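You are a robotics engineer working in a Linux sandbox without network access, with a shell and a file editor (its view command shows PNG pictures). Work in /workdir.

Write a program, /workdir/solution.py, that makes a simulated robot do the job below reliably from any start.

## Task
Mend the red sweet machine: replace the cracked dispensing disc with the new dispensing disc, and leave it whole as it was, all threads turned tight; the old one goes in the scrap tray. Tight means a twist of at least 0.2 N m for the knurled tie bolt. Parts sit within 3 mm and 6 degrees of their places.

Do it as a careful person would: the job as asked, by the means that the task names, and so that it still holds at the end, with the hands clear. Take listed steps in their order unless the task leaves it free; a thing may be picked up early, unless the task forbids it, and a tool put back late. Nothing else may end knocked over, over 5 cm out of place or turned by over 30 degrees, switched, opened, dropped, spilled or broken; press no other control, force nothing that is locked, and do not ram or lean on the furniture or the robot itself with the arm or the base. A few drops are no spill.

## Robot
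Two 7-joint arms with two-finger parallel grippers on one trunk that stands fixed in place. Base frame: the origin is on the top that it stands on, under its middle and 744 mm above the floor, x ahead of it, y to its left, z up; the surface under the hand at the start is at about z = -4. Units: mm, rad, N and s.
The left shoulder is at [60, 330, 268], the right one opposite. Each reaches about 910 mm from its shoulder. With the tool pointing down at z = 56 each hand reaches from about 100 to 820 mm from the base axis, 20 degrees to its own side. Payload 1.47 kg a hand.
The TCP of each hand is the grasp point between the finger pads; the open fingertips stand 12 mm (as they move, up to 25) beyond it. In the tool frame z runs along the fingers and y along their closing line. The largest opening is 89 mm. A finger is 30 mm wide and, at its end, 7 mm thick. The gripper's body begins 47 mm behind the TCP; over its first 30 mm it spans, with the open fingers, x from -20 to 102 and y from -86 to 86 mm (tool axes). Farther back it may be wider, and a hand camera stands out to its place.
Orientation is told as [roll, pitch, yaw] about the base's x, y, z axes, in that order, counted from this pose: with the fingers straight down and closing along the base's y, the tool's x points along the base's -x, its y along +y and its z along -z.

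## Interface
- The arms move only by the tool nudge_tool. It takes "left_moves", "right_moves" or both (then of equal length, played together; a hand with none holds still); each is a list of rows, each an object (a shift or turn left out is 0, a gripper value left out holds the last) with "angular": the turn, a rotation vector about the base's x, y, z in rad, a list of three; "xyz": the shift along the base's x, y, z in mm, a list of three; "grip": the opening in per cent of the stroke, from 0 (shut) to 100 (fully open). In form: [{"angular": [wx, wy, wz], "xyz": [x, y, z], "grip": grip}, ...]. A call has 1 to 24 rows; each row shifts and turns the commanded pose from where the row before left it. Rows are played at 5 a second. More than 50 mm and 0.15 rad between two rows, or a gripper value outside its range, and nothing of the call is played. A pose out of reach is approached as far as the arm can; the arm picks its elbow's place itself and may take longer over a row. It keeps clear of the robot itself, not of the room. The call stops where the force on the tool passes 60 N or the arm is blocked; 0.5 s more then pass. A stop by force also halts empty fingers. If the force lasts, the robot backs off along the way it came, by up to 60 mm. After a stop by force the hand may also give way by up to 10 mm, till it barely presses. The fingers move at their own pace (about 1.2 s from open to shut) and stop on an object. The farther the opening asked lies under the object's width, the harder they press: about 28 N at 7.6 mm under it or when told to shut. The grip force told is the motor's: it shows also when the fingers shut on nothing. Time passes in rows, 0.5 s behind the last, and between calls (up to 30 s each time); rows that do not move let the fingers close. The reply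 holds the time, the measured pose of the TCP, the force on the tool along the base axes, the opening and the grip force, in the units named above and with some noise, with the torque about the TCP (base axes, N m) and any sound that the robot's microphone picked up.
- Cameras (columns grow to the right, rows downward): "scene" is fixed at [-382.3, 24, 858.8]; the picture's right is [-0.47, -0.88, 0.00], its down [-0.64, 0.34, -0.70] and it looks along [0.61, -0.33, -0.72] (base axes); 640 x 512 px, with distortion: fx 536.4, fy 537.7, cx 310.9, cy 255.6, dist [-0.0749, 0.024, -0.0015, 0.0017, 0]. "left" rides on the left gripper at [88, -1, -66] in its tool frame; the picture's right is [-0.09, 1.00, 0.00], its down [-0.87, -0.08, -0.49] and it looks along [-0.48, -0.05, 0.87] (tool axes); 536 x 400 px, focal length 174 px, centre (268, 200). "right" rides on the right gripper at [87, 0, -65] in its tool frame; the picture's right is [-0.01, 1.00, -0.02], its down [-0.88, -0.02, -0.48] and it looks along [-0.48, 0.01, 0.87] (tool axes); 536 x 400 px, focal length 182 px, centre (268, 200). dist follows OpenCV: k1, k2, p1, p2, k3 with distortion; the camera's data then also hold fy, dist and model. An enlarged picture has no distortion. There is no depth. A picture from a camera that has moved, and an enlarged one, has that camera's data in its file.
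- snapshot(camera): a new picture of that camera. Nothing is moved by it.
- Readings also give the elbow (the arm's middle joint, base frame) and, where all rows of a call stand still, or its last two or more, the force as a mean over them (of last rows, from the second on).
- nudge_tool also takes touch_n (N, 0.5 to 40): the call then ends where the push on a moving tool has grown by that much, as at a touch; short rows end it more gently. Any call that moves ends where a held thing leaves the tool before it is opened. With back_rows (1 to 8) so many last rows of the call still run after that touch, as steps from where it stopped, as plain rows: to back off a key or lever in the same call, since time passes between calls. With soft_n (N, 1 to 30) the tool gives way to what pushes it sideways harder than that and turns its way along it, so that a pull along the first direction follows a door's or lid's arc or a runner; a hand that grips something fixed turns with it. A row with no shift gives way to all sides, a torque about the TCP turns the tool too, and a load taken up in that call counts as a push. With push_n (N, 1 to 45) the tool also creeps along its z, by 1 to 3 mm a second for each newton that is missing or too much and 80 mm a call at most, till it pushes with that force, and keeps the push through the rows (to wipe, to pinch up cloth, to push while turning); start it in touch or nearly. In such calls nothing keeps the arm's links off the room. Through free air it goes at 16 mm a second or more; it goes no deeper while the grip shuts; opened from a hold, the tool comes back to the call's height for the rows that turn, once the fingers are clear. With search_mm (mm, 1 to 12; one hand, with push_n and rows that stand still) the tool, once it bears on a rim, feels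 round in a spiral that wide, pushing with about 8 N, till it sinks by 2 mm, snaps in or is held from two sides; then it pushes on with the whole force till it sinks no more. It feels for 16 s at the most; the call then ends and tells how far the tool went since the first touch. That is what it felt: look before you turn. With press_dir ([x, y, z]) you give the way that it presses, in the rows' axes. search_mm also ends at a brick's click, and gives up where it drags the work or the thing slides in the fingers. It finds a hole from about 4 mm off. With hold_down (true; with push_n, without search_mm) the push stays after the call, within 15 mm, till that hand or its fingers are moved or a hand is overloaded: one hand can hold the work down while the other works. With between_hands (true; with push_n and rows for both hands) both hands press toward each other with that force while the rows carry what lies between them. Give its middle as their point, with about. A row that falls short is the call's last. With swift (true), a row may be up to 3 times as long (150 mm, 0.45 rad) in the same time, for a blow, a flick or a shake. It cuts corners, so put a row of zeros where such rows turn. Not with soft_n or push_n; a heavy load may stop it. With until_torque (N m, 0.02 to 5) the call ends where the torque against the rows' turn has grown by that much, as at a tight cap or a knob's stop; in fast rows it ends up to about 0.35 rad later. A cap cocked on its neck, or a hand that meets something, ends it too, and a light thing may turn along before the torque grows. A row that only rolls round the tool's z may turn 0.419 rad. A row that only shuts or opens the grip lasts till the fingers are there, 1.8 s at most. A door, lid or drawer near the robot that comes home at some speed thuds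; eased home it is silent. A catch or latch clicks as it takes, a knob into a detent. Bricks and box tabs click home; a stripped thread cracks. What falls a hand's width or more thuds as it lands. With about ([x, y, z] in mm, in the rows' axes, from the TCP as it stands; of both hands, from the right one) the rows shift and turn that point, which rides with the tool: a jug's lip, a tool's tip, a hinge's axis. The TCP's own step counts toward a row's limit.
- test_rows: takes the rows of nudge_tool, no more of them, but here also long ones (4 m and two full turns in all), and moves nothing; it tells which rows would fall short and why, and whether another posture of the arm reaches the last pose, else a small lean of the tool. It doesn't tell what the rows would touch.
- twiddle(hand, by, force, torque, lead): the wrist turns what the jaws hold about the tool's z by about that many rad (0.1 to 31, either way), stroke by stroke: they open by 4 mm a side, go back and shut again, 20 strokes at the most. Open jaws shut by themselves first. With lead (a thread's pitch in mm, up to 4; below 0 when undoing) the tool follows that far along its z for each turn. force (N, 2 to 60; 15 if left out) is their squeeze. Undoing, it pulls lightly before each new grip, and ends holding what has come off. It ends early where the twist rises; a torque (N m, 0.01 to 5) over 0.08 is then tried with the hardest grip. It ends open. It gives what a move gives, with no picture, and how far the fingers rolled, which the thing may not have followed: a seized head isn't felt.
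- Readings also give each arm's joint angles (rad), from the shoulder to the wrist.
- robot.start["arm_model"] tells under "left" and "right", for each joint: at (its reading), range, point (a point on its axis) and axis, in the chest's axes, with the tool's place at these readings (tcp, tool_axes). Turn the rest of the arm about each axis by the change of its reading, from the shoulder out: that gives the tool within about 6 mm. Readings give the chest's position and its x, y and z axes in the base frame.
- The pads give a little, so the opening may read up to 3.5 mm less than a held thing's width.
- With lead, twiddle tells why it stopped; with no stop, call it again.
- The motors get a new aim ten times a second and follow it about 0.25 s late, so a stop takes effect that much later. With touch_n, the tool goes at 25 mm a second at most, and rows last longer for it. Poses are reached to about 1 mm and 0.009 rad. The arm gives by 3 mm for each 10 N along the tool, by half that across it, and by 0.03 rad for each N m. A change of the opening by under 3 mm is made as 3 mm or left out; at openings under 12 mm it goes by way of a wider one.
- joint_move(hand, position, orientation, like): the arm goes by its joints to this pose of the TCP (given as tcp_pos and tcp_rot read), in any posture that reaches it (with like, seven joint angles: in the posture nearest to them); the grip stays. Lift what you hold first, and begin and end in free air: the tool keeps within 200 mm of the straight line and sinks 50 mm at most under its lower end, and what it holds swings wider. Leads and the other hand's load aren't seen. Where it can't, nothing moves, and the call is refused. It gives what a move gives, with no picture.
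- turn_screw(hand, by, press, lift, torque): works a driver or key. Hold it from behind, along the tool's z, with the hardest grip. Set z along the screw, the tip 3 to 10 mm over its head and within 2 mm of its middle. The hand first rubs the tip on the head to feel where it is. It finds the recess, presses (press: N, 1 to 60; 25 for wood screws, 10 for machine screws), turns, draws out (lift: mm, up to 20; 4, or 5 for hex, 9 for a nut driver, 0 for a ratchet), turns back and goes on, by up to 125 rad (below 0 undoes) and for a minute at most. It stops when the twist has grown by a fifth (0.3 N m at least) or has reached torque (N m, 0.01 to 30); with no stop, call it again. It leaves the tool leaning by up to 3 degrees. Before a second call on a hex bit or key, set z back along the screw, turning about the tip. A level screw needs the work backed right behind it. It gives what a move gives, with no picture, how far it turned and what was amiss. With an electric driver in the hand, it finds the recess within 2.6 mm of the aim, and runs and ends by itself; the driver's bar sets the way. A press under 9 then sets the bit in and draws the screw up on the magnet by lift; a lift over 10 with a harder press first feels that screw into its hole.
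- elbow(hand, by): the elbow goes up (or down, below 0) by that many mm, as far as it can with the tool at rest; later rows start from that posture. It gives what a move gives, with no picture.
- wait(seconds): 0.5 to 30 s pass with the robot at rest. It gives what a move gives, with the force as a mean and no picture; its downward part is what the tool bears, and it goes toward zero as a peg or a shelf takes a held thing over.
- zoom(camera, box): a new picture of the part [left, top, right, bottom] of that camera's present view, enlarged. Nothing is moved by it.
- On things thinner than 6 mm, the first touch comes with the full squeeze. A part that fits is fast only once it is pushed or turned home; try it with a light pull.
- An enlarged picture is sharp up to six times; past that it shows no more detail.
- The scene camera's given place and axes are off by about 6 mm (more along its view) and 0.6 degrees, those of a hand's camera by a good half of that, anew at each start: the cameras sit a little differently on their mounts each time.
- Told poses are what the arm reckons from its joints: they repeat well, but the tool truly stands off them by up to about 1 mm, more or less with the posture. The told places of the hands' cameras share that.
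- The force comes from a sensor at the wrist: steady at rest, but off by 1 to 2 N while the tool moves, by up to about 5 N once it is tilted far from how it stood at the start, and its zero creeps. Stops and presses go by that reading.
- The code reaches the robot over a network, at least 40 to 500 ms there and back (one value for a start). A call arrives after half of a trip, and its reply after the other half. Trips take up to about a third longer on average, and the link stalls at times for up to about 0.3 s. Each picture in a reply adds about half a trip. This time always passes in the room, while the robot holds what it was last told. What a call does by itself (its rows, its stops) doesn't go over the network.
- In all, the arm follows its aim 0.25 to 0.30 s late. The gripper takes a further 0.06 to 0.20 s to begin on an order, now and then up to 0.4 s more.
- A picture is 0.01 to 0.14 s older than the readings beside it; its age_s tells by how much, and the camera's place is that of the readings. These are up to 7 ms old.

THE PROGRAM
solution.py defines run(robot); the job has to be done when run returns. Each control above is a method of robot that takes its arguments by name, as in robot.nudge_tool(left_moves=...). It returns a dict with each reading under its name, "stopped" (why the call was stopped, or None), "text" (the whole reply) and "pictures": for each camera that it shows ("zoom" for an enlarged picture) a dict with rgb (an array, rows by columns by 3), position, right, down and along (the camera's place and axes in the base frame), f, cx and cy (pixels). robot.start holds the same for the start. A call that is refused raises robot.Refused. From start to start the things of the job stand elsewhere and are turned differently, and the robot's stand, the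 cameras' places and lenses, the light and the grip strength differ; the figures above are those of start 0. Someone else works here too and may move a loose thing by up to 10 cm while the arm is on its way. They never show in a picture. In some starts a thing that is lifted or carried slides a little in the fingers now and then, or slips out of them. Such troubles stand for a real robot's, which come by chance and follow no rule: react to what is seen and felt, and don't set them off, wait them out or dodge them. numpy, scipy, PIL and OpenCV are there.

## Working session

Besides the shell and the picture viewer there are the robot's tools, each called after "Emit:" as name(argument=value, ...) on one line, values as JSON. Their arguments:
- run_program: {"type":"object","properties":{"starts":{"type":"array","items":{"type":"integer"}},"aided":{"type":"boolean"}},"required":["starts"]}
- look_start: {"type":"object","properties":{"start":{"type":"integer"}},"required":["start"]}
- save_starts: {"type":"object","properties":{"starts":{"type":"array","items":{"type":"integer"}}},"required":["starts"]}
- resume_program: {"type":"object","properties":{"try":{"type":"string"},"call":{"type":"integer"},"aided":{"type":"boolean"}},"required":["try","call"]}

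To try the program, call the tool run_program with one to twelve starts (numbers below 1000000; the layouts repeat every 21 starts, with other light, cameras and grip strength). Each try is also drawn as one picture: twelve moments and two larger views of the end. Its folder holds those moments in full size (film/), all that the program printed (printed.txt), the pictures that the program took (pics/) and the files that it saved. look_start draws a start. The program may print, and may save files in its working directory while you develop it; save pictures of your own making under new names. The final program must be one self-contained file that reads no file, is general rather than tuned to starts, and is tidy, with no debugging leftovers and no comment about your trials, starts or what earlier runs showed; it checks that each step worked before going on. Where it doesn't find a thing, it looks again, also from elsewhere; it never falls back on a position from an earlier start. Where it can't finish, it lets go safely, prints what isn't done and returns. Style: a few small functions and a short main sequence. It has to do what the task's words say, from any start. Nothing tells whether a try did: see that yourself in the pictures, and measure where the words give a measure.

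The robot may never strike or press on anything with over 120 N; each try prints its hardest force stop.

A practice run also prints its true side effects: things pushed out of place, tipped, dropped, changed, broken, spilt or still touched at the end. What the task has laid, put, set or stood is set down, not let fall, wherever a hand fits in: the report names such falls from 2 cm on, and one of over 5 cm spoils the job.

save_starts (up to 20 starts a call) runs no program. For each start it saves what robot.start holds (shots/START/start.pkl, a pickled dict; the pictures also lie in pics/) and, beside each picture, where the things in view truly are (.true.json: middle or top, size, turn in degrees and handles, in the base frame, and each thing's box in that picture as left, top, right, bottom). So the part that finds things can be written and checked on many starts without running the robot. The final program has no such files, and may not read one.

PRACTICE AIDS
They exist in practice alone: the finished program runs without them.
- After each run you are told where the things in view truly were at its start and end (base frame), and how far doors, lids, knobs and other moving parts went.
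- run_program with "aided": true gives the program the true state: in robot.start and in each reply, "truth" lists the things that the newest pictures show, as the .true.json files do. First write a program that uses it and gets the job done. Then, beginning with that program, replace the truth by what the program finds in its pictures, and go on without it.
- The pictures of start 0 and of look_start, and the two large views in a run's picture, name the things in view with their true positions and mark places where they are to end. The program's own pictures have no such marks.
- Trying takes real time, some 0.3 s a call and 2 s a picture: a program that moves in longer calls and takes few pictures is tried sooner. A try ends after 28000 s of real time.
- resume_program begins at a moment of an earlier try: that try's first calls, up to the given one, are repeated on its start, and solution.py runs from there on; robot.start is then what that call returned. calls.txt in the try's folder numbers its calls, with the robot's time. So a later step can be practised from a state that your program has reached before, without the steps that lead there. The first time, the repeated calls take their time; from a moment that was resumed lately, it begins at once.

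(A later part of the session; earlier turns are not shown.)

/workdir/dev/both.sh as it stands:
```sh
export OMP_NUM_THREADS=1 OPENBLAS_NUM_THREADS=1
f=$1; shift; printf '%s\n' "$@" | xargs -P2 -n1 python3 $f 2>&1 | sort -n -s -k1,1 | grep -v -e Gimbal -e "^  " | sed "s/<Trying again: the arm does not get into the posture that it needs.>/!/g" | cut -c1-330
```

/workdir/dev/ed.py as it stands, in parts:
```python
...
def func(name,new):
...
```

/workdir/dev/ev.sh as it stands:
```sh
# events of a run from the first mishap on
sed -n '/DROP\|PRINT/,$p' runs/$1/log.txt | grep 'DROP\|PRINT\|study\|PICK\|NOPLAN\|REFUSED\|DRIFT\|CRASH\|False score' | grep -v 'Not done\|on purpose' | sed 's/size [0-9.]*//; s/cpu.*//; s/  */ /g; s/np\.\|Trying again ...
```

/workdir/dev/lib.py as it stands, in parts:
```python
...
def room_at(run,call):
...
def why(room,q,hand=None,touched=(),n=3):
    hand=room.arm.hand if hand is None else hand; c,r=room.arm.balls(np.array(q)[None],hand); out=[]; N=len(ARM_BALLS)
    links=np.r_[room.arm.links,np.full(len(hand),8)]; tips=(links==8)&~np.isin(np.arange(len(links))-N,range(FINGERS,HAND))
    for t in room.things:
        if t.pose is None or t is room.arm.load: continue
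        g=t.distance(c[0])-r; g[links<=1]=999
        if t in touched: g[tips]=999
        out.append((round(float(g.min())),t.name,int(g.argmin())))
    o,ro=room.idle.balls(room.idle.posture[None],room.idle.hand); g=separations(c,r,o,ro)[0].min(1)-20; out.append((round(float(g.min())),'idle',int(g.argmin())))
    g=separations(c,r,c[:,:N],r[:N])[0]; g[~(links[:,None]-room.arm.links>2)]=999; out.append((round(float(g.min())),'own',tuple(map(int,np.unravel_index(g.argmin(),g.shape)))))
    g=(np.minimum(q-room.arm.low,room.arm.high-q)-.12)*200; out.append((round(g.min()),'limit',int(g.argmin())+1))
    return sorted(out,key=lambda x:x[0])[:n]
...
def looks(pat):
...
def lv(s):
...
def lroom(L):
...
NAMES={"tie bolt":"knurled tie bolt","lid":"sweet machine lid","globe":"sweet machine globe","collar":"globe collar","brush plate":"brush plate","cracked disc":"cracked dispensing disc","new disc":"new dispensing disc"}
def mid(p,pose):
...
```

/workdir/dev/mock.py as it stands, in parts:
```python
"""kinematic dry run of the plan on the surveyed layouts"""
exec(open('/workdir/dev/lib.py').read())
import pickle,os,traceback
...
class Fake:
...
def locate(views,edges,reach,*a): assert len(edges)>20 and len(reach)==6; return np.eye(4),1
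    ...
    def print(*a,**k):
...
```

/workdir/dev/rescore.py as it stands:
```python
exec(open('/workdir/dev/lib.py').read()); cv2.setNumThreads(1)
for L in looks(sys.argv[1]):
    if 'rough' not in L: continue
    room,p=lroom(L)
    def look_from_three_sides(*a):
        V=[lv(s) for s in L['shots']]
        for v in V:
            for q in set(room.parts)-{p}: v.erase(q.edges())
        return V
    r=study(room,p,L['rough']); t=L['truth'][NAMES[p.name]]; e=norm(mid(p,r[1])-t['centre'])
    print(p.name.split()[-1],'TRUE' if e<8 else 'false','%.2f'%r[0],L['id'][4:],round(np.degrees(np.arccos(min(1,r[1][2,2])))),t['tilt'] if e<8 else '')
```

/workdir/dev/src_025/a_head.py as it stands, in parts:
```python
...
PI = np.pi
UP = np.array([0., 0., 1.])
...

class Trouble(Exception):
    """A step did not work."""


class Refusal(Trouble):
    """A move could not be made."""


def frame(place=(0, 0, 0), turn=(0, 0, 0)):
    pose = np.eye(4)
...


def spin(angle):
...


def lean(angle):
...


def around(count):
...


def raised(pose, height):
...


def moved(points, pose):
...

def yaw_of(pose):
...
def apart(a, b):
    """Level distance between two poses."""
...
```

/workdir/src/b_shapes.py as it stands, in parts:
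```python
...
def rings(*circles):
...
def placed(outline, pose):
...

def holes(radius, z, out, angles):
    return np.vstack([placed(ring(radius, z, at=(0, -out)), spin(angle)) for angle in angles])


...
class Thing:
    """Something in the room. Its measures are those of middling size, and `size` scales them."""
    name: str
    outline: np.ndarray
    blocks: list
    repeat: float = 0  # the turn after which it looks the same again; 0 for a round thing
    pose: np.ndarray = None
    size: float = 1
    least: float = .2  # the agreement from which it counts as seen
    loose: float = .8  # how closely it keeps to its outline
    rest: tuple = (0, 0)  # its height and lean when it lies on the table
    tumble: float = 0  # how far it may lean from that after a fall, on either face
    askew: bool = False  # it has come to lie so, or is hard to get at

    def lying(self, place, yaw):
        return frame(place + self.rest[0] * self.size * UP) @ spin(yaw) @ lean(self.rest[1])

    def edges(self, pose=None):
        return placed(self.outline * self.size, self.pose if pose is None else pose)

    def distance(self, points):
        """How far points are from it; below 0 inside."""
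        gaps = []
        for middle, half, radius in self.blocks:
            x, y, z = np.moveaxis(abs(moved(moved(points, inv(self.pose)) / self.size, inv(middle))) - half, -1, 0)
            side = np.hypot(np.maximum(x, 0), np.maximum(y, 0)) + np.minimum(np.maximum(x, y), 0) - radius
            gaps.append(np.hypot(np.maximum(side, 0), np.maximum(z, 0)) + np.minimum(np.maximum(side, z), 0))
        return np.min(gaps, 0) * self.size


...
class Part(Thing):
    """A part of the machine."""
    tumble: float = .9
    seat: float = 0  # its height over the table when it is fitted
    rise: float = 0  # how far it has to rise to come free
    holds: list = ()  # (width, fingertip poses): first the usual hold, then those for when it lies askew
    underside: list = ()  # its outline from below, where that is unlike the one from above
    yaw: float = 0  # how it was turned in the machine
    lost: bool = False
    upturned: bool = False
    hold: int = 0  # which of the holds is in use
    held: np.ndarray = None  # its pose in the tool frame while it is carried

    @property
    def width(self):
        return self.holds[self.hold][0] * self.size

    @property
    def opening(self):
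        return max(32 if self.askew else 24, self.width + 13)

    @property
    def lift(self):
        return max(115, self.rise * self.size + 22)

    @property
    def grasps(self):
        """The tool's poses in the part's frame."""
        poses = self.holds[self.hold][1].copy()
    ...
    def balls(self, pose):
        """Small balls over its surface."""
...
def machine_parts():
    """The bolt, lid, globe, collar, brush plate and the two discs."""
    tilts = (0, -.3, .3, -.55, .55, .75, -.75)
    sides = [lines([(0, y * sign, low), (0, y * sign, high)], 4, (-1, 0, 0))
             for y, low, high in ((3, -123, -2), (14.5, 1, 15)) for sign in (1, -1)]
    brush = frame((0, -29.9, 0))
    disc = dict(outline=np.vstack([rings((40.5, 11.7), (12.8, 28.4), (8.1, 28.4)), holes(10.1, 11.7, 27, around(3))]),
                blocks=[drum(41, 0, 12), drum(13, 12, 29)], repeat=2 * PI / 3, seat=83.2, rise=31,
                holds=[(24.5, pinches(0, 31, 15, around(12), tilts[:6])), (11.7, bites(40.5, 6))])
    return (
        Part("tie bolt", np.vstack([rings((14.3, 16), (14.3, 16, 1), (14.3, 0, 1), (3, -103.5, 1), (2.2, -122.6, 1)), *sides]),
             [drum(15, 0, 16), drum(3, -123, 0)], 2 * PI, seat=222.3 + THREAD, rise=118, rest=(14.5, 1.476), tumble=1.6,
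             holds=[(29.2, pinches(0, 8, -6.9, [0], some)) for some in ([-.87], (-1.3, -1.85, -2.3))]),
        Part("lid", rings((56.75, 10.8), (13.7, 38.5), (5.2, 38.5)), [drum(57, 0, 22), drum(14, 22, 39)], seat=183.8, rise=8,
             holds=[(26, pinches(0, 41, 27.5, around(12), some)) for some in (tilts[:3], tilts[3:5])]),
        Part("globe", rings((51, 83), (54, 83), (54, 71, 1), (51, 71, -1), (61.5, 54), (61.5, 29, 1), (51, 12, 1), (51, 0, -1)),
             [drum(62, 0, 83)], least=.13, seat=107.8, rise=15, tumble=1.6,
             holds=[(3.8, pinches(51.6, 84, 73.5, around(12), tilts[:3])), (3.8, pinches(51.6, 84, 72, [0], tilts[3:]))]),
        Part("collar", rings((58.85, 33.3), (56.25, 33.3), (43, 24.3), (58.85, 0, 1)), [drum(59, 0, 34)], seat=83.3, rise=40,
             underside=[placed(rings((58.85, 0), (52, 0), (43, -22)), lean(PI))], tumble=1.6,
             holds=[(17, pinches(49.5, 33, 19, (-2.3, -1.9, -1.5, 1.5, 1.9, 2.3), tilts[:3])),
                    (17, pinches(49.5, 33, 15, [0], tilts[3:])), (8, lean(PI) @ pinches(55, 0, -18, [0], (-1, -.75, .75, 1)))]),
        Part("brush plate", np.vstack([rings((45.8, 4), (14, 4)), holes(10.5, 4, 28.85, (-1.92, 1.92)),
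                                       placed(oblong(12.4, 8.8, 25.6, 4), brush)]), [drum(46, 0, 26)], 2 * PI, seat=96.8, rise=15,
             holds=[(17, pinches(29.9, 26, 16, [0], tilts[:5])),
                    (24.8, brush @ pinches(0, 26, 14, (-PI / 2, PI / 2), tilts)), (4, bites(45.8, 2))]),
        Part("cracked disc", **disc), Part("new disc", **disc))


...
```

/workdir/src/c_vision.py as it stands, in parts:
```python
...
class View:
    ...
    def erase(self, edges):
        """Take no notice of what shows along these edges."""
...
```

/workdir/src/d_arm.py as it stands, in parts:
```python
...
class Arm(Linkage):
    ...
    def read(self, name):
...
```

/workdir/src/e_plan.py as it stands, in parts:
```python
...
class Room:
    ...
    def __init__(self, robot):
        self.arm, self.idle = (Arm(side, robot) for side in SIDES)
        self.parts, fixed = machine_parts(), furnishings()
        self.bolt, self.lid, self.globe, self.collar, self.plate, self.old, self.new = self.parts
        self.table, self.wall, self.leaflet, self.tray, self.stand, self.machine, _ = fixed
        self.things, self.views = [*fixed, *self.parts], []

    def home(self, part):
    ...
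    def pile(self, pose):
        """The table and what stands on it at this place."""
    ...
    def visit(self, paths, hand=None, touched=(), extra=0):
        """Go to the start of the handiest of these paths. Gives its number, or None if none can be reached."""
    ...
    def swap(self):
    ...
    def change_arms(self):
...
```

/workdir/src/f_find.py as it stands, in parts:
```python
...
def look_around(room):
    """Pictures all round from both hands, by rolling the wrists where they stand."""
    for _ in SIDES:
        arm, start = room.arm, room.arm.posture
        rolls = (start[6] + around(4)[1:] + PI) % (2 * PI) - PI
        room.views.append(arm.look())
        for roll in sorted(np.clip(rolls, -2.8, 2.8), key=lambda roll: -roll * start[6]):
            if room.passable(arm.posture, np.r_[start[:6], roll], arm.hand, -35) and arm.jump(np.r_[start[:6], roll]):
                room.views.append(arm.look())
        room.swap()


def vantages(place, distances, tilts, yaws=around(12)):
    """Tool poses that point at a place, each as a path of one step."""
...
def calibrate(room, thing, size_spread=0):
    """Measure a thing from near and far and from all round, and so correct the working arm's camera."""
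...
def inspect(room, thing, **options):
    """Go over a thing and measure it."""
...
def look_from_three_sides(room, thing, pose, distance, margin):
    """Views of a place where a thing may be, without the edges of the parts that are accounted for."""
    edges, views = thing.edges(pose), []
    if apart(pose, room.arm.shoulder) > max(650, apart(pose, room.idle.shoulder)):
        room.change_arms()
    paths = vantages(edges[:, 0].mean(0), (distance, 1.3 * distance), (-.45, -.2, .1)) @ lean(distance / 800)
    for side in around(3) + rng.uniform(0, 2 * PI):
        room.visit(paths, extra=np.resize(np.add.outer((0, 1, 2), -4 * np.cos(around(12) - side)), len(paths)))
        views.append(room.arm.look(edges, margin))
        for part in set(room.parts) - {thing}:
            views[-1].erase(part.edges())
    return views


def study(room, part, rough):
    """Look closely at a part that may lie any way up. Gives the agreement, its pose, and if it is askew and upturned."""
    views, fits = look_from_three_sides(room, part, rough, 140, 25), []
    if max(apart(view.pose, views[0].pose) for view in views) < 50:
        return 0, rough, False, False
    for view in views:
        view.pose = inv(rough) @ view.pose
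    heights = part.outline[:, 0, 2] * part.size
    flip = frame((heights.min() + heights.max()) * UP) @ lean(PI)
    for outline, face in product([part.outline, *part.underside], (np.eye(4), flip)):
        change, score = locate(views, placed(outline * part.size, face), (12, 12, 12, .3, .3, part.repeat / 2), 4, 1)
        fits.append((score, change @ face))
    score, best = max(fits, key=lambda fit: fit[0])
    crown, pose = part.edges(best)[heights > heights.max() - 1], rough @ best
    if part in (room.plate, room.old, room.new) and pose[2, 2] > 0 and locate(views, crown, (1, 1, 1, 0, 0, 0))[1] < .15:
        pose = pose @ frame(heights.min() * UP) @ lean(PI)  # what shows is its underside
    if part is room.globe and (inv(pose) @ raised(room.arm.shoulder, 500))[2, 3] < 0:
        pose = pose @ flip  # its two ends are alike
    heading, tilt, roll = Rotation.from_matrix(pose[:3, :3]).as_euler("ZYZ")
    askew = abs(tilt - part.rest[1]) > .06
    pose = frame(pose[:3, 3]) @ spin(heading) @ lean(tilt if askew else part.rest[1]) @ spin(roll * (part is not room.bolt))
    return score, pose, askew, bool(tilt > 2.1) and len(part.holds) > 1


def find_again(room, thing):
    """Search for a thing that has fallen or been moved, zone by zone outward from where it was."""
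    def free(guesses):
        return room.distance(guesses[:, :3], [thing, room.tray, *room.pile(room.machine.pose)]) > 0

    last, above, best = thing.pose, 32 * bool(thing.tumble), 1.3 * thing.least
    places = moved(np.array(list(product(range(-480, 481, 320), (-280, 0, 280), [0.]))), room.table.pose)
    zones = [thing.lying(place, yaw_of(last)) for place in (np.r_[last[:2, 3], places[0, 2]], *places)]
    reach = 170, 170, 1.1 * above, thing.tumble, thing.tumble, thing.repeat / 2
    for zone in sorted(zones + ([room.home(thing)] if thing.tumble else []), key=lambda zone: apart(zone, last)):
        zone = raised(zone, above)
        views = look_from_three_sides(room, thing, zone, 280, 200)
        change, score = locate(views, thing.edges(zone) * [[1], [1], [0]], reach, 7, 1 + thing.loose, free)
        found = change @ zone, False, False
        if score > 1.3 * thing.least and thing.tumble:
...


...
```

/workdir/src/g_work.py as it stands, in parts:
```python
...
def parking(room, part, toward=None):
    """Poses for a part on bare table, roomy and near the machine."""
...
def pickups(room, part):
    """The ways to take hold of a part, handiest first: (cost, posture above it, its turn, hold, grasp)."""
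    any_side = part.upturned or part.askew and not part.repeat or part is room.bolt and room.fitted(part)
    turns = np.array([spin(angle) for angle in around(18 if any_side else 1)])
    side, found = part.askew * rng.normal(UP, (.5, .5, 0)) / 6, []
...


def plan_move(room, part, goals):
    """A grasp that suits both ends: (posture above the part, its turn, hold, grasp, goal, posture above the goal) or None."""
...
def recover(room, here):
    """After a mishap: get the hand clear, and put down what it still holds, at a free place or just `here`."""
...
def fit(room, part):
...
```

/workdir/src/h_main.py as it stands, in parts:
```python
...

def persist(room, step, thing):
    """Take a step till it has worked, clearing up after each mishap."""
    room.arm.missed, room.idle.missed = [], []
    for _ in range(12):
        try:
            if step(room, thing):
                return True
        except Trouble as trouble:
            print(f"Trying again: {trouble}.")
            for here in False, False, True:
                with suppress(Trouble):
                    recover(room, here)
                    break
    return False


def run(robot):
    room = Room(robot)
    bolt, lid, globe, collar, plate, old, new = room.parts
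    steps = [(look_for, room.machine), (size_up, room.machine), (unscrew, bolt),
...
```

```bash
cd /workdir && cat > dev/gw.py <<'E'
exec(open('/workdir/dev/lib.py').read()); cv2.setNumThreads(1)
mode=sys.argv[1]
prof=[(54,83),(54,71),(61.5,54),(61.5,29),(53,12),(53,0)]
def sil(view,pose,size):
    return
for L in list(looks('028_*'))+list(looks('029_*')):
    if L['name']!='globe' or L['distance']!=280: continue
    room,p=lroom(L); t=L['truth'][NAMES['globe']]
    if abs(mid(p,L['pose'])-t['centre'])[:2].max()>160: continue
    V=[lv(s) for s in L['shots']]
    for v in V:
        for q in set(room.parts)-{p}: v.erase(q.edges())
    def free(g): return room.distance(g[:, :3], [p, room.tray, *room.pile(room.machine.pose)]) > 0
    if mode=='B': p.outline=rings((53.5,83),(52.5,0))
    if mode=='C': p.outline=rings((53.5,83),(52.5,0),(61.5,54),(61.5,29))
    t0=time.time()
    ch,sc=locate(V,p.edges(L['pose'])*[[1],[1],[0]],(170,170,35,1.6,1.6,0),7,1.8,free); P=ch@L['pose']
    print(L['id'][4:],mode,'%.2f'%sc,'err',round(norm(mid(p,P)-t['centre'])),round(np.degrees(np.arccos(P[2,2]))),t['tilt'],flush=True)
E
timeout 560 bash dev/both.sh dev/gw.py A B | sort | awk '{printf "%s%s", $0, (NR%2?" | ":"\n")}'
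```

```text
KeyError: 'pose' | KeyError: 'pose'
Traceback (most recent call last): | Traceback (most recent call last):
```

```bash
cd /workdir && sed -i "s/list(looks('028_\*'))+list(looks('029_\*'))/looks('029_*')/" dev/gw.py && timeout 560 bash dev/both.sh dev/gw.py A B | sort | awk '{printf "%s%s", $0, (NR%2?" | ":"\n")}'
```

```text
(no output)
```

```bash
cd /workdir && python3 - <<'E'
exec(open('/workdir/dev/lib.py').read())
from collections import Counter
print(Counter((L['id'].split('#')[0],L['name'],L['distance']) for L in looks('029_*')))
E
(OMP_NUM_THREADS=1 timeout 200 python3 dev/gw.py A > /tmp/gwA.txt 2>&1 & OMP_NUM_THREADS=1 timeout 200 python3 dev/gw.py B > /tmp/gwB.txt 2>&1; wait); paste /tmp/gwA.txt /tmp/gwB.txt
```

```text
Counter({('029/117', 'globe', 280): 67, ('029/114', 'globe', 280): 63, ('029/116', 'globe', 280): 46, ('029/120', 'globe', 280): 46, ('029/113', 'globe', 280): 44, ('029/115', 'globe', 280): 37, ('029/118', 'globe', 280): 34, ('029/118', 'new disc', 280): 24, ('029/115', 'new disc', 280): 17, ('029/113', 'new disc', 280): 14, ('029/115', 'new disc', 140): 14, ('029/116', 'new disc', 280): 14, ('029/120', 'new disc', 280): 14, ('029/117', 'globe', 140): 12, ('029/116', 'new disc', 140): 6, ('029/118', 'new disc', 140): 6, ('029/120', 'new disc', 140): 5, ('029/106', 'globe', 280): 4, ('029/120', 'globe', 140): 4, ('029/106', 'globe', 140): 3, ('029/113', 'new disc', 140): 3, ('029/106', 'collar', 280): 2, ('029/106', 'brush plate', 280): 2, ('029/115', 'globe', 140): 2, ('029/106', 'new disc', 280): 1, ('029/106', 'new disc', 140): 1, ('029/106', 'collar', 140): 1, ('029/106', 'brush plate', 140): 1, ('029/113', 'globe', 140): 1, ('029/114', 'new disc', 280): 1, ('029/114', 'new disc', 140): 1, ('029/114', 'globe', 140): 1, ('029/116',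 'globe', 140): 1, ('029/117', 'new disc', 280): 1, ('029/117', 'new disc', 140): 1, ('029/118', 'globe', 140): 1})
106#2 A 0.10 err 209 77 11	106#2 B 0.24 err 235 52 11
106#3 A 0.22 err 6 2 11	106#3 B 0.28 err 8 2 11
106#5 A 0.26 err 2 2 0	106#5 B 0.30 err 10 4 0
106#7 A 0.27 err 1 1 0	106#7 B 0.32 err 4 5 0
113#17 A 0.10 err 13 22 90	113#17 B 0.28 err 2 90 90
113#19 A 0.15 err 2 90 90	113#19 B 0.29 err 2 90 90
113#31 A 0.12 err 14 30 90	113#31 B 0.29 err 2 90 90
113#33 A 0.11 err 5 24 90	113#33 B 0.32 err 2 91 90
113#45 A 0.12 err 7 21 90	113#45 B 0.25 err 2 90 90
113#47 A 0.11 err 4 28 90	113#47 B 0.30 err 2 91 90
113#60 A 0.10 err 5 18 90	113#60 B 0.28 err 3 90 90
114#2 A 0.16 err 3 89 90	114#2 B 0.32 err 3 90 90
114#3 A 0.15 err 4 90 90	114#3 B 0.28 err 3 90 90
114#16 A 0.11 err 4 25 90	114#16 B 0.30 err 2 89 90
114#17 A 0.12 err 6 28 90	114#17 B 0.28 err 3 90 90
114#31 A 0.16 err 3 89 90	114#31 B 0.31 err 2 90 90
114#32 A 0.11 err 5 43 90	114#32 B 0.27 err 2 90 90
114#45 A 0.11 err 6 17 90	114#45 B 0.28 err 3 90 90
	114#46 B 0.30 err 3 90 90
	114#59 B 0.27 err 3 90 90
	114#60 B 0.27 err 3 90 90
	115#31 B 0.29 err 1 90 90
	115#32 B 0.29 err 1 90 90
	115#46 B 0.29 err 2 90 90
	115#47 B 0.32 err 2 90 90
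	115#60 B 0.31 err 1 90 90
	115#61 B 0.30 err 2 90 90
	116#20 B 0.26 err 1 89 90
```

```bash
cd /workdir && python3 - <<'E'
import sys; sys.path.insert(0,'dev'); from ed import *
sub("""    underside: list = ()  # its outline from below, where that is unlike the one from above
""","",1)
sub("""    askew: bool = False  # it has""","""    guises: list = ()  # other outlines that it may then show
    askew: bool = False  # it has""",1)
sub("underside=[placed(","guises=[placed(",1)
sub("least=.13, seat=107.8, rise=15, tumble=1.6,","least=.13, seat=107.8, rise=15, tumble=1.6, guises=[rings((53.5, 83), (52.5, 0)) * [[1], [1], [0]]],",1)
sub("*part.underside]","*part.guises]",1)
sub("""        change, score = locate(views, thing.edges(zone) * [[1], [1], [0]], reach, 7, 1 + thing.loose, free)
""","""        change, score = max((locate(views, placed(outline * thing.size, zone) * [[1], [1], [0]], reach, 7, 1 + thing.loose, free)
                             for outline in (thing.outline, *thing.guises)), key=lambda fit: fit[1])
""",1)
E
cat > dev/gw.py <<'E'
exec(open('/workdir/dev/lib.py').read()); cv2.setNumThreads(1)
out=[]
for L in looks('029_*'):
    if L['name']!='globe' or L['distance']!=280 or int(L['id'].split('#')[1])%5: continue
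    room,p=lroom(L); t=L['truth'][NAMES['globe']]
    V=[lv(s) for s in L['shots']]
    for v in V:
        for q in set(room.parts)-{p}: v.erase(q.edges())
    def free(g): return room.distance(g[:, :3], [p, room.tray, *room.pile(room.machine.pose)]) > 0
    ch,sc=locate(V,placed(p.guises[0]*p.size,L['pose']),(170,170,35,1.6,1.6,0),7,1.8,free); P=ch@L['pose']
    print(L['id'][4:7],'%.2f'%sc,'T'*int(norm(mid(p,P)-t['centre'])<12),'s'*int(max(apart(view.pose, V[0].pose) for view in V) < 50),end='; ',flush=True)
E
export OMP_NUM_THREADS=1; (timeout 500 python3 dev/gw.py > /tmp/gwA.txt 2>&1 & timeout 500 python3 dev/rescore.py '029_*' > /tmp/rs.txt 2>/dev/null; wait); cat /tmp/gwA.txt; echo; sort /tmp/rs.txt | grep -v ' 0.00' | awk '{printf "%s%s", $0, (NR%4?" | ":"\n")}'
```

```text
106 0.31 T ; 113 0.29  ; 113 0.18  ; 113 0.21  ; 113 0.24  ; 113 0.25  ; 113 0.25 T ; 113 0.19  ; 113 0.28 T ; 114 0.24  ; 114 0.28  ; 114 0.15  ; 114 0.19  ; 114 0.21  ; 114 0.14  ; 114 0.15  ; 114 0.18  ; 114 0.28 T ; 114 0.17  ; 114 0.23  ; 114 0.27 T ; 114 0.16  ; 115 0.23  ; 115 0.20  ; 115 0.19  ; 115 0.19  ; 115 0.16  ; 115 0.30 T ; 116 0.26 T ; 116 0.22  ; 116 0.22  ; 116 0.26 T ; 116 0.19  ; 116 0.13  ; 116 0.24  ; 116 0.26  ; 116 0.14  ; 116 0.18  ; 117 0.21  ; 117 0.18  ; 117 0.24 T ; 117 0.28  ; 117 0.19  ; 117 0.21 T ; 117 0.37  s; 117 0.17  ; 117 0.21  ; 117 0.31  ; 117 0.17  ; 117 0.29  ; 117 0.21  ; 118 0.17  ; 118 0.23  ; 118 0.19  ; 118 0.24  ; 118 0.18  ; 118 0.23  ; 118 0.16  ; 120 0.26 T ; 120 0.31  s; 120 0.21  ; 120 0.20  ; 120 0.22  ; 120 0.22 T ; 120 0.18  ; 120 0.22  ; 
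collar TRUE 0.36 106#11 0 0 | disc TRUE 0.29 120#1 0 0 | disc TRUE 0.31 113#3 0 0 | disc TRUE 0.31 115#1 0 0
disc TRUE 0.32 113#1 0 0 | disc TRUE 0.32 115#3 0 0 | disc TRUE 0.32 115#5 0 0 | disc TRUE 0.45 118#29 0 0
disc TRUE 0.57 106#1 0 0 | disc TRUE 0.60 114#1 0 0 | disc TRUE 0.60 117#1 0 0 | disc TRUE 0.61 115#30 0 0
disc TRUE 0.62 116#19 0 0 | disc false 0.04 115#26 115  | disc false 0.05 115#13 151  | disc false 0.08 116#13 131 
disc false 0.18 115#16 128  | disc false 0.21 115#9 120  | disc false 0.27 116#10 114  | disc false 0.28 120#3 0 
disc false 0.33 115#11 97  | disc false 0.33 118#10 114  | disc false 0.36 116#7 122  | globe TRUE 0.27 106#4 0 11
globe TRUE 0.28 106#6 0 0 | globe TRUE 0.32 106#8 0 0 | globe TRUE 0.33 120#68 90 90 | globe TRUE 0.36 120#35 90 90
globe false 0.05 117#45 93  | globe false 0.07 117#61 99  | globe false 0.08 120#54 65  | globe false 0.09 117#9 72 
globe false 0.12 114#28 127  | globe false 0.12 115#43 43  | globe false 0.12 117#41 28  | globe false 0.12 117#70 88 
globe false 0.13 118#62 40  | globe false 0.14 115#65 122  | globe false 0.15 116#56 52  | globe false 0.20 113#50 124 
plate TRUE 0.39 106#14 0 1 | 
```

```bash
cd /workdir && awk '$2>755 && $2<800' runs/029_start106/log.txt | cut -c1-200 | sed 's/  */ /g' | head -40; cat dev/mock.py
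```

```text
328 761.3 . joint l [ 0.86 0.65 0.04 1.12 0.06 1.43 -2.26] > [ 446.2 -170.4 225. ] F [ 0.2 -0.4 0.1] T [ 0.04 0.03 -0.01] w 44.9 
329 761.3 measure collar True score 0.49 [ 435.27 -169.89 81.43] yaw 133.8 size 1.038 moved [-0.46 0.12 0.2 ] err [0.27 0.11 0.08] true yaw 132.0 tilt 0 z [81.0, 116.0] cpu 0.5
329 761.3 find_again collar None score 0.49 [ 435.27 -169.89 81.43] yaw 133.8 size 1.038 moved [-0.03 -0.51 86.58] err [0.27 0.11 0.08] true yaw 132.0 tilt 0 z [81.0, 116.0] cpu 26.4
330 765.0 . joint l [ 0.96 0.85 -0.04 0.75 0.03 1.54 -1.77] > [ 456.5 -216.6 241.1] F [ 0.3 -0.2 0.2] T [ 0.01 0.04 -0.01] w 44.9 
331 765.0 measure collar True score 0.50 [ 435.83 -169.77 81.42] yaw 133.8 size 1.038 moved [ 0.56 0.11 -0. ] err [0.83 0.23 0.07] true yaw 132.0 tilt 0 z [81.0, 116.0] cpu 0.5
332 766.9 . nudge l 3r [ 1. 0.2 -92.8] -0.00 > [ 457.5 -216.4 148.3] F [ 0.3 -0.3 -0.2] T [0.02 0.05 0. ] w 30.8 
333 768.7 . nudge l 6r [ 0. 0. -22.] 0.01 {'touch_n': 4} > [ 457.7 -216.3 126.1] F [ 0.3 -0.2 -0.2] T [0.02 0.05 0.01] w 30.8 
334 770.0 . nudge l 1r [0. 0. 0.] 0.00 > [ 457.6 -216.5 126.3] F [-0.3 -0.5 0.5] T [-0.03 0.01 0.06] w 18.5 
335 770.8 . nudge l 1r [ 0. 0. 10.] 0.00 > [ 457.6 -216. 135.8] F [-0.1 -0.1 -1. ] T [-0.07 0.04 0.02] w 18.5 
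336 773.1 . nudge l 8r [ 0. -0.5 105.5] 0.00 > [ 457.5 -217.5 241.9] F [-0.3 0.1 -1.1] T [-0.07 -0.05 -0.01] w 18.5 
336 773.1 PRINT Trying again: the arm does not get into the posture that it needs.
337 786.0 . joint l [ 0.79 0.86 -0.04 0.61 0.03 1.67 -0.43] > [ 536.9 -133.3 284.1] F [ 0.4 -0.4 -1.1] T [ 0.04 -0.02 -0.01] w 18.5 
338 788.5 . joint l [ 0.72 0.99 -0.07 0.74 0.05 1.41 0.98] > [ 601.5 -112.9 155. ] F [ 0.1 0.1 -0.9] T [ 0.03 0.04 -0.01] w 18.5 
339 790.5 . nudge l 3r [ 0.8 0.2 -70.3] 0.00 > [ 603.6 -113.1 84.8] F [ 0.6 -0.4 -0.8] T [0.08 0.12 0. ] w 18.5 
340 794.6 . nudge l 24r [ 0. 0. -70.3] 0.00 {'touch_n': 3} > [ 604.1 -113. 39.6] F [-0.5 0. 0.2] T [ 0.06 -0.04 0.01] w 18.5 stopped in row 18 (left hand): the force on the tool change
341 795.9 . nudge l 1r [0. 0. 0.] 0.00 > [ 603. -112.8 39.3] F [ 0. -0.3 -0.1] T [0.04 0. 0.01] w 30.8 
342 797.2 . nudge l 4r [ 1.1 -0.2 110.3] 0.00 > [ 604.4 -112.8 149.1] F [ 0.1 -0.2 -0.3] T [0.03 0.01 0. ] w 30.8 
342 797.2 ===== take_off collar
343 799.1 . joint l [ 0.71 0.99 -0.07 0.75 0.05 1.4 0.98] > [ 602.7 -112.5 155.1] F [ 0.2 -0.4 0.1] T [0.05 0.04 0. ] w 30.8 
344 799.1 measure collar True score 0.40 [ 619.34 -166.36 -4.89] yaw -53.1 size 1.038 moved [ 1.19 -5.1 0.26] err [-0.66 -0.36 0.76] true yaw -55.0 tilt 0 z [-5.0, 29.0] cpu 0.5
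"""kinematic dry run of the plan on the surveyed layouts"""
exec(open('/workdir/dev/lib.py').read())
import pickle,os,traceback
cv2.setNumThreads(1)
class Fake:
    class Refused(Exception): pass
    def __init__(s,start): s.start=start
def setq(a,q):
    T=a.frames(q[None])[0,8]; a.reply=dict(a.reply); k=a.side
    a.reply.update({k+'_joint angles':q,k+'_tcp_pos':T[:3,3],k+'_tcp_rot':Rotation.from_matrix((T@DOWN)[:3,:3]).as_euler('xyz')})
ST={}
def jump(a,q): ST['jumps']+=1; ST['path']+=abs(q-a.posture).max(); setq(a,q); return True
def nudge(a,shift,turn=(0,0,0),pace=40,swing=.14,opening=None,**st):
    if opening: a.reply[a.side+'_grip_width']=opening
    hit=st.get('touch_n') and a.load is not None
    if hit and abs(shift[2]+85)<1e-6: shift=-45*UP
    T=a.tool; q=a.posture[None]
    for k in np.linspace(0,1,3+int(norm(turn)*4)):
        P=frame(turn=np.multiply(turn,k))@T; P[:3,3]=T[:3,3]+np.multiply(shift,k); q,ok=a.steer(q,P,4)
    if not ok[0] or (q<a.low).any() or (q>a.high).any(): ST['log']+=' !LIMIT'
    setq(a,q[0])
    if 'until_torque' in st: ST['wound']=ST.get('wound',0)+abs(turn[2]); return ST['wound']>33
    return bool(hit)
def grip(a,w):
    a.load=None; a.reply[a.side+'_grip_width']=w or ST['part'].width
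Arm.jump,Arm.nudge,Arm.grip=jump,nudge,grip
import copy
Arm.look=lambda *a:copy.copy(ST['V'][0])
def locate(views,edges,reach,*a): assert len(edges)>20 and len(reach)==6; return np.eye(4),1
def refine(model,spread,slacks,shown=None): model(spread*0); ST['log']+=' cal'*bool(shown); return spread*0
_pick=pick
def pick(room,part,grasp,*a):
    ST['part']=part; ST['log']+=' %s:%s%d'%(room.arm.side[0].upper(),part.name.split()[0][:3],round(np.degrees(np.arcsin(grasp[2,0])))); _pick(room,part,grasp,*a)
_rk=reach_knob
def reach_knob(*a):
    ST['part']=a[0].bolt; r=_rk(*a); ST['log']+=' knob%.1f'%r; return r
_survey=look_for
def look_around(room):
    for c in util.survey(ST['s'])[0]:
        if c['cam']=='scene': continue
        v=View(c); l=c['read']; k=c['cam']; T=frame(l[k+'_tcp_pos'],Rotation.from_euler('xyz',l[k+'_tcp_rot']).as_rotvec())@DOWN
        f=hand_balls(89)[:IN_SIGHT]; v.hide(moved(f[:,:3],T),f[:,3]); room.views.append(v)
    ST['V']=room.views
def look_for(room,m=None):
    f=f"/tmp/W{ST['s']}.pkl"
    if os.path.exists(f):
        look_around(room)
        for t in room.things: t.pose,t.size=pickle.load(open(f,'rb'))[t.name]
    else:
        v=Room.visit; Room.visit=lambda *a,**k:None
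        try: _survey(room,room.machine)
        finally: Room.visit=v
        pickle.dump({t.name:(t.pose,t.size) for t in room.things},open(f,'wb'))
    T={**util.truth(ST['s']),**util.survey(ST['s'])[1]}
    for t,n in((room.machine,'sweet machine lid'),(room.new,'new dispensing disc'),(room.tray,'gum scrap'),(room.leaflet,'leaflet'),(room.stand,'bolt stand')):
        if t.pose is None: ST['log']+=' NO-'+t.name
        elif n in T and norm(t.pose[:2,3]-(T[n].get('centre') or T[n]['top'])[:2])>14: ST['log']+=' BAD-'+t.name
    return True
survey=look_for
_nt=note_turn_of
def note_turn_of(room,part,*a):
    part.pose=frame(part.pose[:3,3])@spin(np.radians({**util.truth(ST['s']),**util.survey(ST['s'])[1]}['brush plate']['yaw'])); return _nt(room,part,*a)
_route=Room.route
def route(self,goal,*a):
    try: return _route(self,goal,*a)
    except Trouble:
        ends=np.array([self.arm.posture,goal]); P=np.linspace(*ends,15); ST['log']+=' NOROUTE'
        print(ST['s'],ST['log'],'ends',ends,self.clearance(P,self.arm.hand).min(1),self.arm.frames(P)[:,8,:3,3].T,self.idle.tool[:3,3],sep='\n',file=open('/tmp/noroute.txt','a'))
        raise
Room.route=route
if __name__=='__main__':
  for s in map(int,sys.argv[1:]):
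    ST.update(s=s,jumps=0,path=0,log=''); t=time.time()
    def print(*a,**k):
        if k: __builtins__.print(*a,**k)
        else: ST['log']+=' <'+' '.join(a)+'>'
    run(Fake(util.survey(s)[2][0]))
    print(s,ST['log'],'| jumps',ST['jumps'],'rad',round(ST['path']),'cpu',round(time.time()-t),flush=True)
```

```bash
cd /workdir && python3 - <<'E'
import sys; sys.path.insert(0,'dev'); from ed import *
func('find_again','''def sightings(room, thing):
    """Search zone by zone outward from where a thing was. Gives what `study` does for all that looks like it."""
    def free(guesses):
        return room.distance(guesses[:, :3], [thing, room.tray, *room.pile(room.machine.pose)]) > 0

    last, above = thing.pose, 32 * bool(thing.tumble)
    places = moved(np.array(list(product(range(-480, 481, 320), (-280, 0, 280), [0.]))), room.table.pose)
    zones = [thing.lying(place, yaw_of(last)) for place in (np.r_[last[:2, 3], places[0, 2]], *places)]
    reach = 170, 170, 1.1 * above, thing.tumble, thing.tumble, thing.repeat / 2
    for zone in sorted(zones + ([room.home(thing)] if thing.tumble else []), key=lambda zone: apart(zone, last)):
        zone = raised(zone, above)
        views = look_from_three_sides(room, thing, zone, 280, 200)
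        for outline in thing.outline, *thing.guises:
            change, score = locate(views, placed(unhidden(outline) * thing.size, zone), reach, 7, 1 + thing.loose, free)
            if score > 1.3 * thing.least:
                yield study(room, thing, change @ zone) if thing.tumble else (score, change @ zone, False, False)


def find_again(room, thing):
    """Find a thing that has fallen or been moved."""
    last, best = thing.pose, thing.least + .08
    for score, *found in sightings(room, thing):
        if score > best:
            best, (thing.pose, thing.askew, thing.upturned) = score, found
        if best > thing.least + .13:
            break
    if thing.pose is last:
        raise Loss(f"the {thing.name} is lost")
    thing.lost = not (thing.askew or inspect(room, thing))
''')
sub('''def holes(radius''','''def unhidden(outline):
    return outline * [[1], [1], [0]]


def holes(radius''',1)
sub("guises=[rings((53.5, 83), (52.5, 0)) * [[1], [1], [0]]],","guises=[unhidden(rings((53.5, 83), (52.5, 0)))],",1)
sub('''class Trouble(Exception):
    """A step did not work."""
''','''class Trouble(Exception):
    """A step did not work."""
    tries = 1  # how many of a step's tries it uses up


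class Loss(Trouble):
    """A thing was found nowhere on the table."""
    tries = 6
''',1)
func('persist','''def persist(room, step, thing):
    """Take a step till it has worked, clearing up after each mishap."""
    room.arm.missed, room.idle.missed, tries = [], [], 0
    while tries < 12:
        try:
            if not tries and room.idle is room.handier:
                room.change_arms()
            if step(room, thing):
                return True
            tries += 1
        except Trouble as trouble:
            print(f"Mishap: {trouble}.")
            tries += trouble.tries
            for here in False, False, True:
                with suppress(Trouble):
                    recover(room, here)
                    break
    return False
''')
sub("self.things, self.views = [*fixed, *self.parts], []","self.things, self.views, self.handier = [*fixed, *self.parts], [], None",1)
sub('''        room.swap()
    calibrate(room, machine, .05)''','''        room.swap()
    room.handier = room.arm
    calibrate(room, machine, .05)''',1)
sub('''    if max(apart(view.pose, views[0].pose) for view in views) < 50:
        return 0, rough, False, False
''','''    steepest = part.tumble + .1 if max(apart(view.pose, views[0].pose) for view in views) > 50 else .15
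    fine = 2 if room.arm.camera_fix is None else 1
''',1)
sub("part.repeat / 2), 4, 1)","part.repeat / 2), 4, fine)",1)
sub("    return score, pose, askew, bool(tilt > 2.1)","    likely = abs(min(tilt, PI - tilt) - part.rest[1]) < steepest\n    return score * likely, pose, askew, bool(tilt > 2.1)",1)
sub('''(distance, 1.3 * distance), (-.45, -.2, .1)) @ lean(distance / 800)''','''(distance, 1.3 * distance), (-.45, -.2, .1, .5)) @ lean(distance / 800)''',1)
sub("np.add.outer((0, 1, 2), -4 * np.cos(around(12) - side))","np.cos(around(12) - side) * [[-4], [-4], [-4], [4]] + [[0], [1], [2], [5]]",1)
E
grep -n "def look_from_three" -A14 src/f_find.py; python3 - <<'E'
exec(open('/workdir/dev/lib.py').read())
for d in 140,280:
  for t in (-.45,-.2,.1,.5,.8):
    P=vantages((0,0,0),[d],[t],[0])[0,0]@lean(d/800); c=moved(np.array([88.,0,-66]),P); a=P[:3,:3]@[-.48,0,.87]
    print(d,t,'cam',c,'off-axis',round(np.degrees(np.arccos(-c@a/norm(c)/norm(a)))),'tool tilt',round(np.degrees(np.arcsin(P[0,2]))))
E
```

```text
143:def look_from_three_sides(room, thing, pose, distance, margin):
144-    """Views of a place where a thing may be, without the edges of the parts that are accounted for."""
145-    edges, views = thing.edges(pose), []
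146-    if apart(pose, room.arm.shoulder) > max(650, apart(pose, room.idle.shoulder)):
147-        room.change_arms()
148-    paths = vantages(edges[:, 0].mean(0), (distance, 1.3 * distance), (-.45, -.2, .1, .5)) @ lean(distance / 800)
149-    for side in around(3) + rng.uniform(0, 2 * PI):
150-        room.visit(paths, extra=np.resize(np.cos(around(12) - side) * [[-4], [-4], [-4], [4]] + [[0], [1], [2], [5]], len(paths)))
151-        views.append(room.arm.look(edges, margin))
152-        for part in set(room.parts) - {thing}:
153-            views[-1].erase(part.edges())
154-    return views
155-
156-
157-def study(room, part, rough):
140 -0.45 cam [-163.51    0.    165.69] off-axis 0 tool tilt 16
140 -0.2 cam [-117.44    0.    200.99] off-axis 0 tool tilt 1
140 0.1 cam [-52.79   0.   226.72] off-axis 0 tool tilt -16
140 0.5 cam [ 39.66   0.   229.38] off-axis 0 tool tilt -39
140 0.8 cam [105.68   0.   207.41] off-axis 0 tool tilt -56
280 -0.45 cam [-215.94    0.    309.01] off-axis 0 tool tilt 6
280 -0.2 cam [-132.78    0.    352.83] off-axis 0 tool tilt -9
280 0.1 cam [-22.58   0.   376.31] off-axis 0 tool tilt -26
280 0.5 cam [125.75   0.   355.39] off-axis 0 tool tilt -49
280 0.8 cam [225.16   0.   302.36] off-axis 0 tool tilt -66
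```

```bash
cd /workdir && python3 - <<'E'
import sys; sys.path.insert(0,'dev'); from ed import *
sub("steepest = part.tumble + .1 if","steepest = part.tumble if",1)
sub('''        room.visit(paths, extra=np.resize(np.cos(around(12) - side) * [[-4], [-4], [-4], [4]] + [[0], [1], [2], [5]], len(paths)))
''','''        costs = np.cos(around(12) - side) * [[-4], [-4], [-4], [4]] + [[0], [1], [2], [5]]
        room.visit(paths, extra=np.resize(costs, len(paths)))
''',1)
E
cat > dev/gp.py <<'E'
exec(open('/workdir/dev/lib.py').read()); cv2.setNumThreads(1)
s=sys.argv[1]
for L in looks('029_start'+s):
    if L['name']!='globe' or L['distance']!=280: continue
    room,p=lroom(L); t=L['truth'][NAMES['globe']]
    if abs(mid(p,L['pose'])-t['centre'])[:2].max()>150: continue
    V=[lv(x) for x in L['shots']]
    for v in V:
        for q in set(room.parts)-{p}: v.erase(q.edges())
    ch,sc=locate(V,placed(p.guises[0]*p.size,L['pose']),(170,170,35,1.6,1.6,0),7,1.8); P=ch@L['pose']
    if norm(mid(p,P)-t['centre'])>12: continue
    room=room_at('029_start'+s,L['call'])
    for x in room.things: x.pose,x.size=L['things'][x.name]
    p=room.globe; p.askew=True; out=[]
    for f in 0,1:
      p.pose=P@(frame(83*p.size*UP)@lean(PI) if f else np.eye(4))
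      for _ in 0,1:
        t0=time.time(); n=len(pickups(room,p)); pl=plan_move(room,p,parking(room,p))
        out.append(f"{room.arm.side[0]}{f}{'*'*int((inv(p.pose) @ raised(room.arm.shoulder, 500))[2, 3] > 0)} {n} {bool(pl)} {time.time()-t0:.0f}s"); room.swap()
    print(s,t['centre'],'axis',P[:3,2],out,[(x.name,round(float(x.distance(p.balls(P)[:,:3]).min()))) for x in room.things[1:] if x is not p and x.pose is not None and x.distance(p.balls(P)[:,:3]).min()<50]); break
E
timeout 570 bash dev/both.sh dev/gp.py 113 114 115 116 117 120
```

```text
113 [-123.0, 93.0, 56.0] axis [-0.76 -0.65  0.01] ['r0* 114 True 11s', 'l0 1 True 4s', 'r1 3 True 6s', 'l1* 0 False 8s'] [('robot', 24)]
114 [262.0, 382.0, 57.0] axis [ 0.66 -0.75  0.  ] ['l0 75 True 11s', 'r0* 0 False 8s', 'l1* 209 True 13s', 'r1 0 False 4s'] [('leaflet', 44), ('scrap tray', 44), ('tie bolt', 33)]
115 [594.0, -260.0, 53.0] axis [ 0.68 -0.73 -0.  ] ['r0 6 True 5s', 'l0 0 False 4s', 'r1* 112 True 12s', 'l1* 90 True 12s'] [('tie bolt', 29)]
116 [283.0, 293.0, 60.0] axis [-0.67  0.75  0.01] ['l0* 161 True 14s', 'r0 0 False 5s', 'l1 44 True 10s', 'r1* 3 True 10s'] [('leaflet', 23)]
117 [646.0, -410.0, 60.0] axis [-1.   -0.08 -0.01] ['r0* 349 True 15s', 'l0* 0 False 5s', 'r1 0 False 4s', 'l1 0 False 4s'] [('new disc', 18)]
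120 [216.0, -32.0, 51.0] axis [-1.    0.09  0.  ] ['r0* 1 False 9s', 'l0* 0 False 9s', 'r1 292 True 14s', 'l1 63 True 8s'] [('scrap tray', 13)]
```

```bash
cd /workdir && python3 - <<'E'
import sys; sys.path.insert(0,'dev'); from ed import *
sub('''    @property
    def grasps(self):''','''    @property
    def faces(self):
        """Its poses in its own place: as it is, and turned over."""
        heights = self.outline[:, 0, 2] * self.size
        return np.eye(4), frame((heights.min() + heights.max()) * UP) @ lean(PI)

    @property
    def grasps(self):''',1)
sub('''    heights = part.outline[:, 0, 2] * part.size
    flip = frame((heights.min() + heights.max()) * UP) @ lean(PI)
    for outline, face in product([part.outline, *part.guises], (np.eye(4), flip)):''','''    for outline, face in product([part.outline, *part.guises], part.faces):''',1)
sub('''    crown, pose = part''','''    heights = part.outline[:, 0, 2] * part.size
    crown, pose = part''',1)
sub('''    if part is room.globe and (inv(pose) @ raised(room.arm.shoulder, 500))[2, 3] < 0:
        pose = pose @ flip ''','''    if part is room.globe and pose[2, 2] < 0:
        pose = pose @ part.faces[1] ''',1)
sub('''    turns = np.array([spin(angle) for angle in around(18 if any_side else 1)])''','''    ends = part.faces[:1 + (part is room.globe and part.askew)]
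    turns = np.array([end @ spin(angle) for end in ends for angle in around(18 if any_side else 1)])''',1)
E
sed -i 's/<Trying again: /<Mishap: /' dev/both.sh; sed -i 's/Trying again: /Mishap: /' dev/ev.sh
grep -n "def study" -A24 src/f_find.py; timeout 570 bash dev/both.sh dev/mock.py 42 43 44 45 46 48 49 50 51 52
```

```text
158:def study(room, part, rough):
159-    """Look closely at a part that may lie any way up. Gives the agreement, its pose, and if it is askew and upturned."""
160-    views, fits = look_from_three_sides(room, part, rough, 140, 25), []
161-    steepest = part.tumble if max(apart(view.pose, views[0].pose) for view in views) > 50 else .15
162-    fine = 2 if room.arm.camera_fix is None else 1
163-    for view in views:
164-        view.pose = inv(rough) @ view.pose
165-    for outline, face in product([part.outline, *part.guises], part.faces):
166-        change, score = locate(views, placed(outline * part.size, face), (12, 12, 12, .3, .3, part.repeat / 2), 4, fine)
167-        fits.append((score, change @ face))
168-    score, best = max(fits, key=lambda fit: fit[0])
169-    heights = part.outline[:, 0, 2] * part.size
170-    crown, pose = part.edges(best)[heights > heights.max() - 1], rough @ best
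171-    if part in (room.plate, room.old, room.new) and pose[2, 2] > 0 and locate(views, crown, (1, 1, 1, 0, 0, 0))[1] < .15:
172-        pose = pose @ frame(heights.min() * UP) @ lean(PI)  # what shows is its underside
173-    if part is room.globe and pose[2, 2] < 0:
174-        pose = pose @ part.faces[1]  # its two ends are alike
175-    heading, tilt, roll = Rotation.from_matrix(pose[:3, :3]).as_euler("ZYZ")
176-    askew = abs(tilt - part.rest[1]) > .06
177-    pose = frame(pose[:3, 3]) @ spin(heading) @ lean(tilt if askew else part.rest[1]) @ spin(roll * (part is not room.bolt))
178-    likely = abs(min(tilt, PI - tilt) - part.rest[1]) < steepest
179-    return score * likely, pose, askew, bool(tilt > 2.1) and len(part.holds) > 1
180-
181-
182-def sightings(room, thing):
42  cal knob5.6 R:tie-50 R:lid0 R:glo0 R:col0 R:bru-17 R:cra-17 R:new32 R:bru-17 R:col0 R:glo0 R:lid0 R:tie-50 knob-5.6 | jumps 49 rad 64 cpu 22
43  NOROUTE cal knob5.6 R:tie-50 R:lid0 R:glo0 R:col0 R:bru0 R:cra0 R:new0 R:bru0 R:col0 R:glo0 R:lid0 R:tie-50 knob-5.6 | jumps 53 rad 59 cpu 28
44  cal knob5.6 R:tie-50 R:lid0 R:glo0 R:col0 R:bru0 R:cra-17 R:new0 R:bru0 R:col0 R:glo0 R:lid0 R:tie-50 knob-5.6 | jumps 47 rad 65 cpu 23
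45  cal knob5.6 L:tie-50 L:lid0 L:glo0 L:col0 L:bru-32 L:cra-17 L:new-32 L:bru-32 L:col0 L:glo0 L:lid0 L:tie-50 knob-5.6 | jumps 49 rad 60 cpu 22
46  cal knob3.0 R:tie-50 R:lid0 R:glo0 R:col0 R:bru0 R:cra0 R:new-17 R:bru0 R:col0 R:glo0 R:lid0 R:tie-50 knob-3.0 | jumps 49 rad 52 cpu 22
48  NOROUTE cal knob5.6 L:tie-50 L:lid0 L:glo0 L:col0 L:bru0 L:cra0 L:new0 L:bru0 L:col0 L:glo0 L:lid0 L:tie-50 knob-5.6 | jumps 48 rad 52 cpu 24
49  cal knob5.6 L:tie-50 L:lid0 L:glo0 L:col0 L:bru17 L:cra17 L:new-17 L:bru17 L:col0 L:glo0 L:lid0 L:tie-50 knob-5.6 | jumps 49 rad 58 cpu 25
50  cal knob5.6 R:tie-50 R:lid0 R:glo0 R:col0 R:bru-17 R:cra-17 R:new-17 R:bru-17 R:col0 R:glo0 R:lid0 R:tie-50 knob-5.6 | jumps 68 rad 88 cpu 48
51  cal knob5.6 L:tie-50 L:lid0 L:glo0 L:col0 L:bru0 L:cra0 L:new0 L:bru0 L:col0 L:glo0 L:lid0 L:tie-50 knob-5.6 | jumps 47 rad 54 cpu 23
52  cal knob5.6 R:tie-50 R:lid0 R:glo0 R:col0 R:bru0 R:cra0 R:new0 R:bru0 R:col0 R:glo0 R:lid0 R:tie-50 knob-5.6 | jumps 52 rad 67 cpu 37
```

```bash
cd /workdir && timeout 575 bash dev/both.sh dev/mock.py 53 54 55 56 57 58 59 60 61 62
```

```text
53  cal knob5.6 L:tie-50 L:lid0 L:glo0 L:col0 L:bru0 L:cra0 L:new-32 L:bru0 L:col0 L:glo0 L:lid0 L:tie-50 knob-5.6 | jumps 54 rad 65 cpu 33
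54  NOROUTE cal knob5.6 R:tie-50 R:lid0 R:glo0 R:col0 R:bru0 R:cra32 R:new0 R:bru0 R:col0 R:glo0 R:lid0 R:tie-50 knob-5.6 | jumps 45 rad 49 cpu 30
55  cal knob5.6 R:tie-50 R:lid0 R:glo0 R:col0 R:bru0 R:cra-17 R:new-32 R:bru0 R:col0 R:glo0 R:lid0 R:tie-50 knob-5.6 | jumps 48 rad 54 cpu 22
56  BAD-new disc cal knob5.6 R:tie-50 R:lid0 R:glo0 R:col0 R:bru0 R:cra32 R:new0 R:bru0 R:col0 R:glo0 R:lid0 R:tie-50 knob-5.6 | jumps 44 rad 58 cpu 22
57  cal knob5.6 R:tie-50 R:lid0 R:glo0 R:col0 R:bru0 R:cra0 R:new0 R:bru0 R:col0 R:glo0 R:lid0 R:tie-50 knob-5.6 | jumps 46 rad 50 cpu 24
58  cal knob5.6 R:tie-50 R:lid0 R:glo0 R:col0 R:bru0 R:cra-17 R:new-32 R:bru0 R:col0 R:glo0 R:lid0 R:tie-50 knob-5.6 | jumps 45 rad 57 cpu 20
59  NO-leaflet cal knob5.6 R:tie-50 R:lid0 R:glo0 R:col0 R:bru0 R:cra17 R:new17 R:bru-17 R:col0 NOROUTE ! R:col-17 R:glo0 R:lid0 R:tie-50 knob-5.6 | jumps 58 rad 67 cpu 43
60  cal knob5.6 R:tie-50 R:lid0 R:glo0 R:col0 R:bru0 R:cra0 R:new0 R:bru0 R:col0 R:glo0 R:lid0 R:tie-50 knob-5.6 | jumps 46 rad 48 cpu 23
61  cal knob3.0 R:tie-50 R:lid17 R:glo0 R:col17 R:bru-17 R:cra32 R:new32 R:bru-32 R:col17 R:glo0 R:lid17 R:tie-50 knob-3.0 | jumps 68 rad 78 cpu 37
62  cal knob5.6 R:tie-50 R:lid0 R:glo0 R:col0 R:bru0 R:cra0 R:new0 R:bru0 R:col0 R:glo0 R:lid0 R:tie-50 knob-5.6 | jumps 45 rad 50 cpu 25
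```

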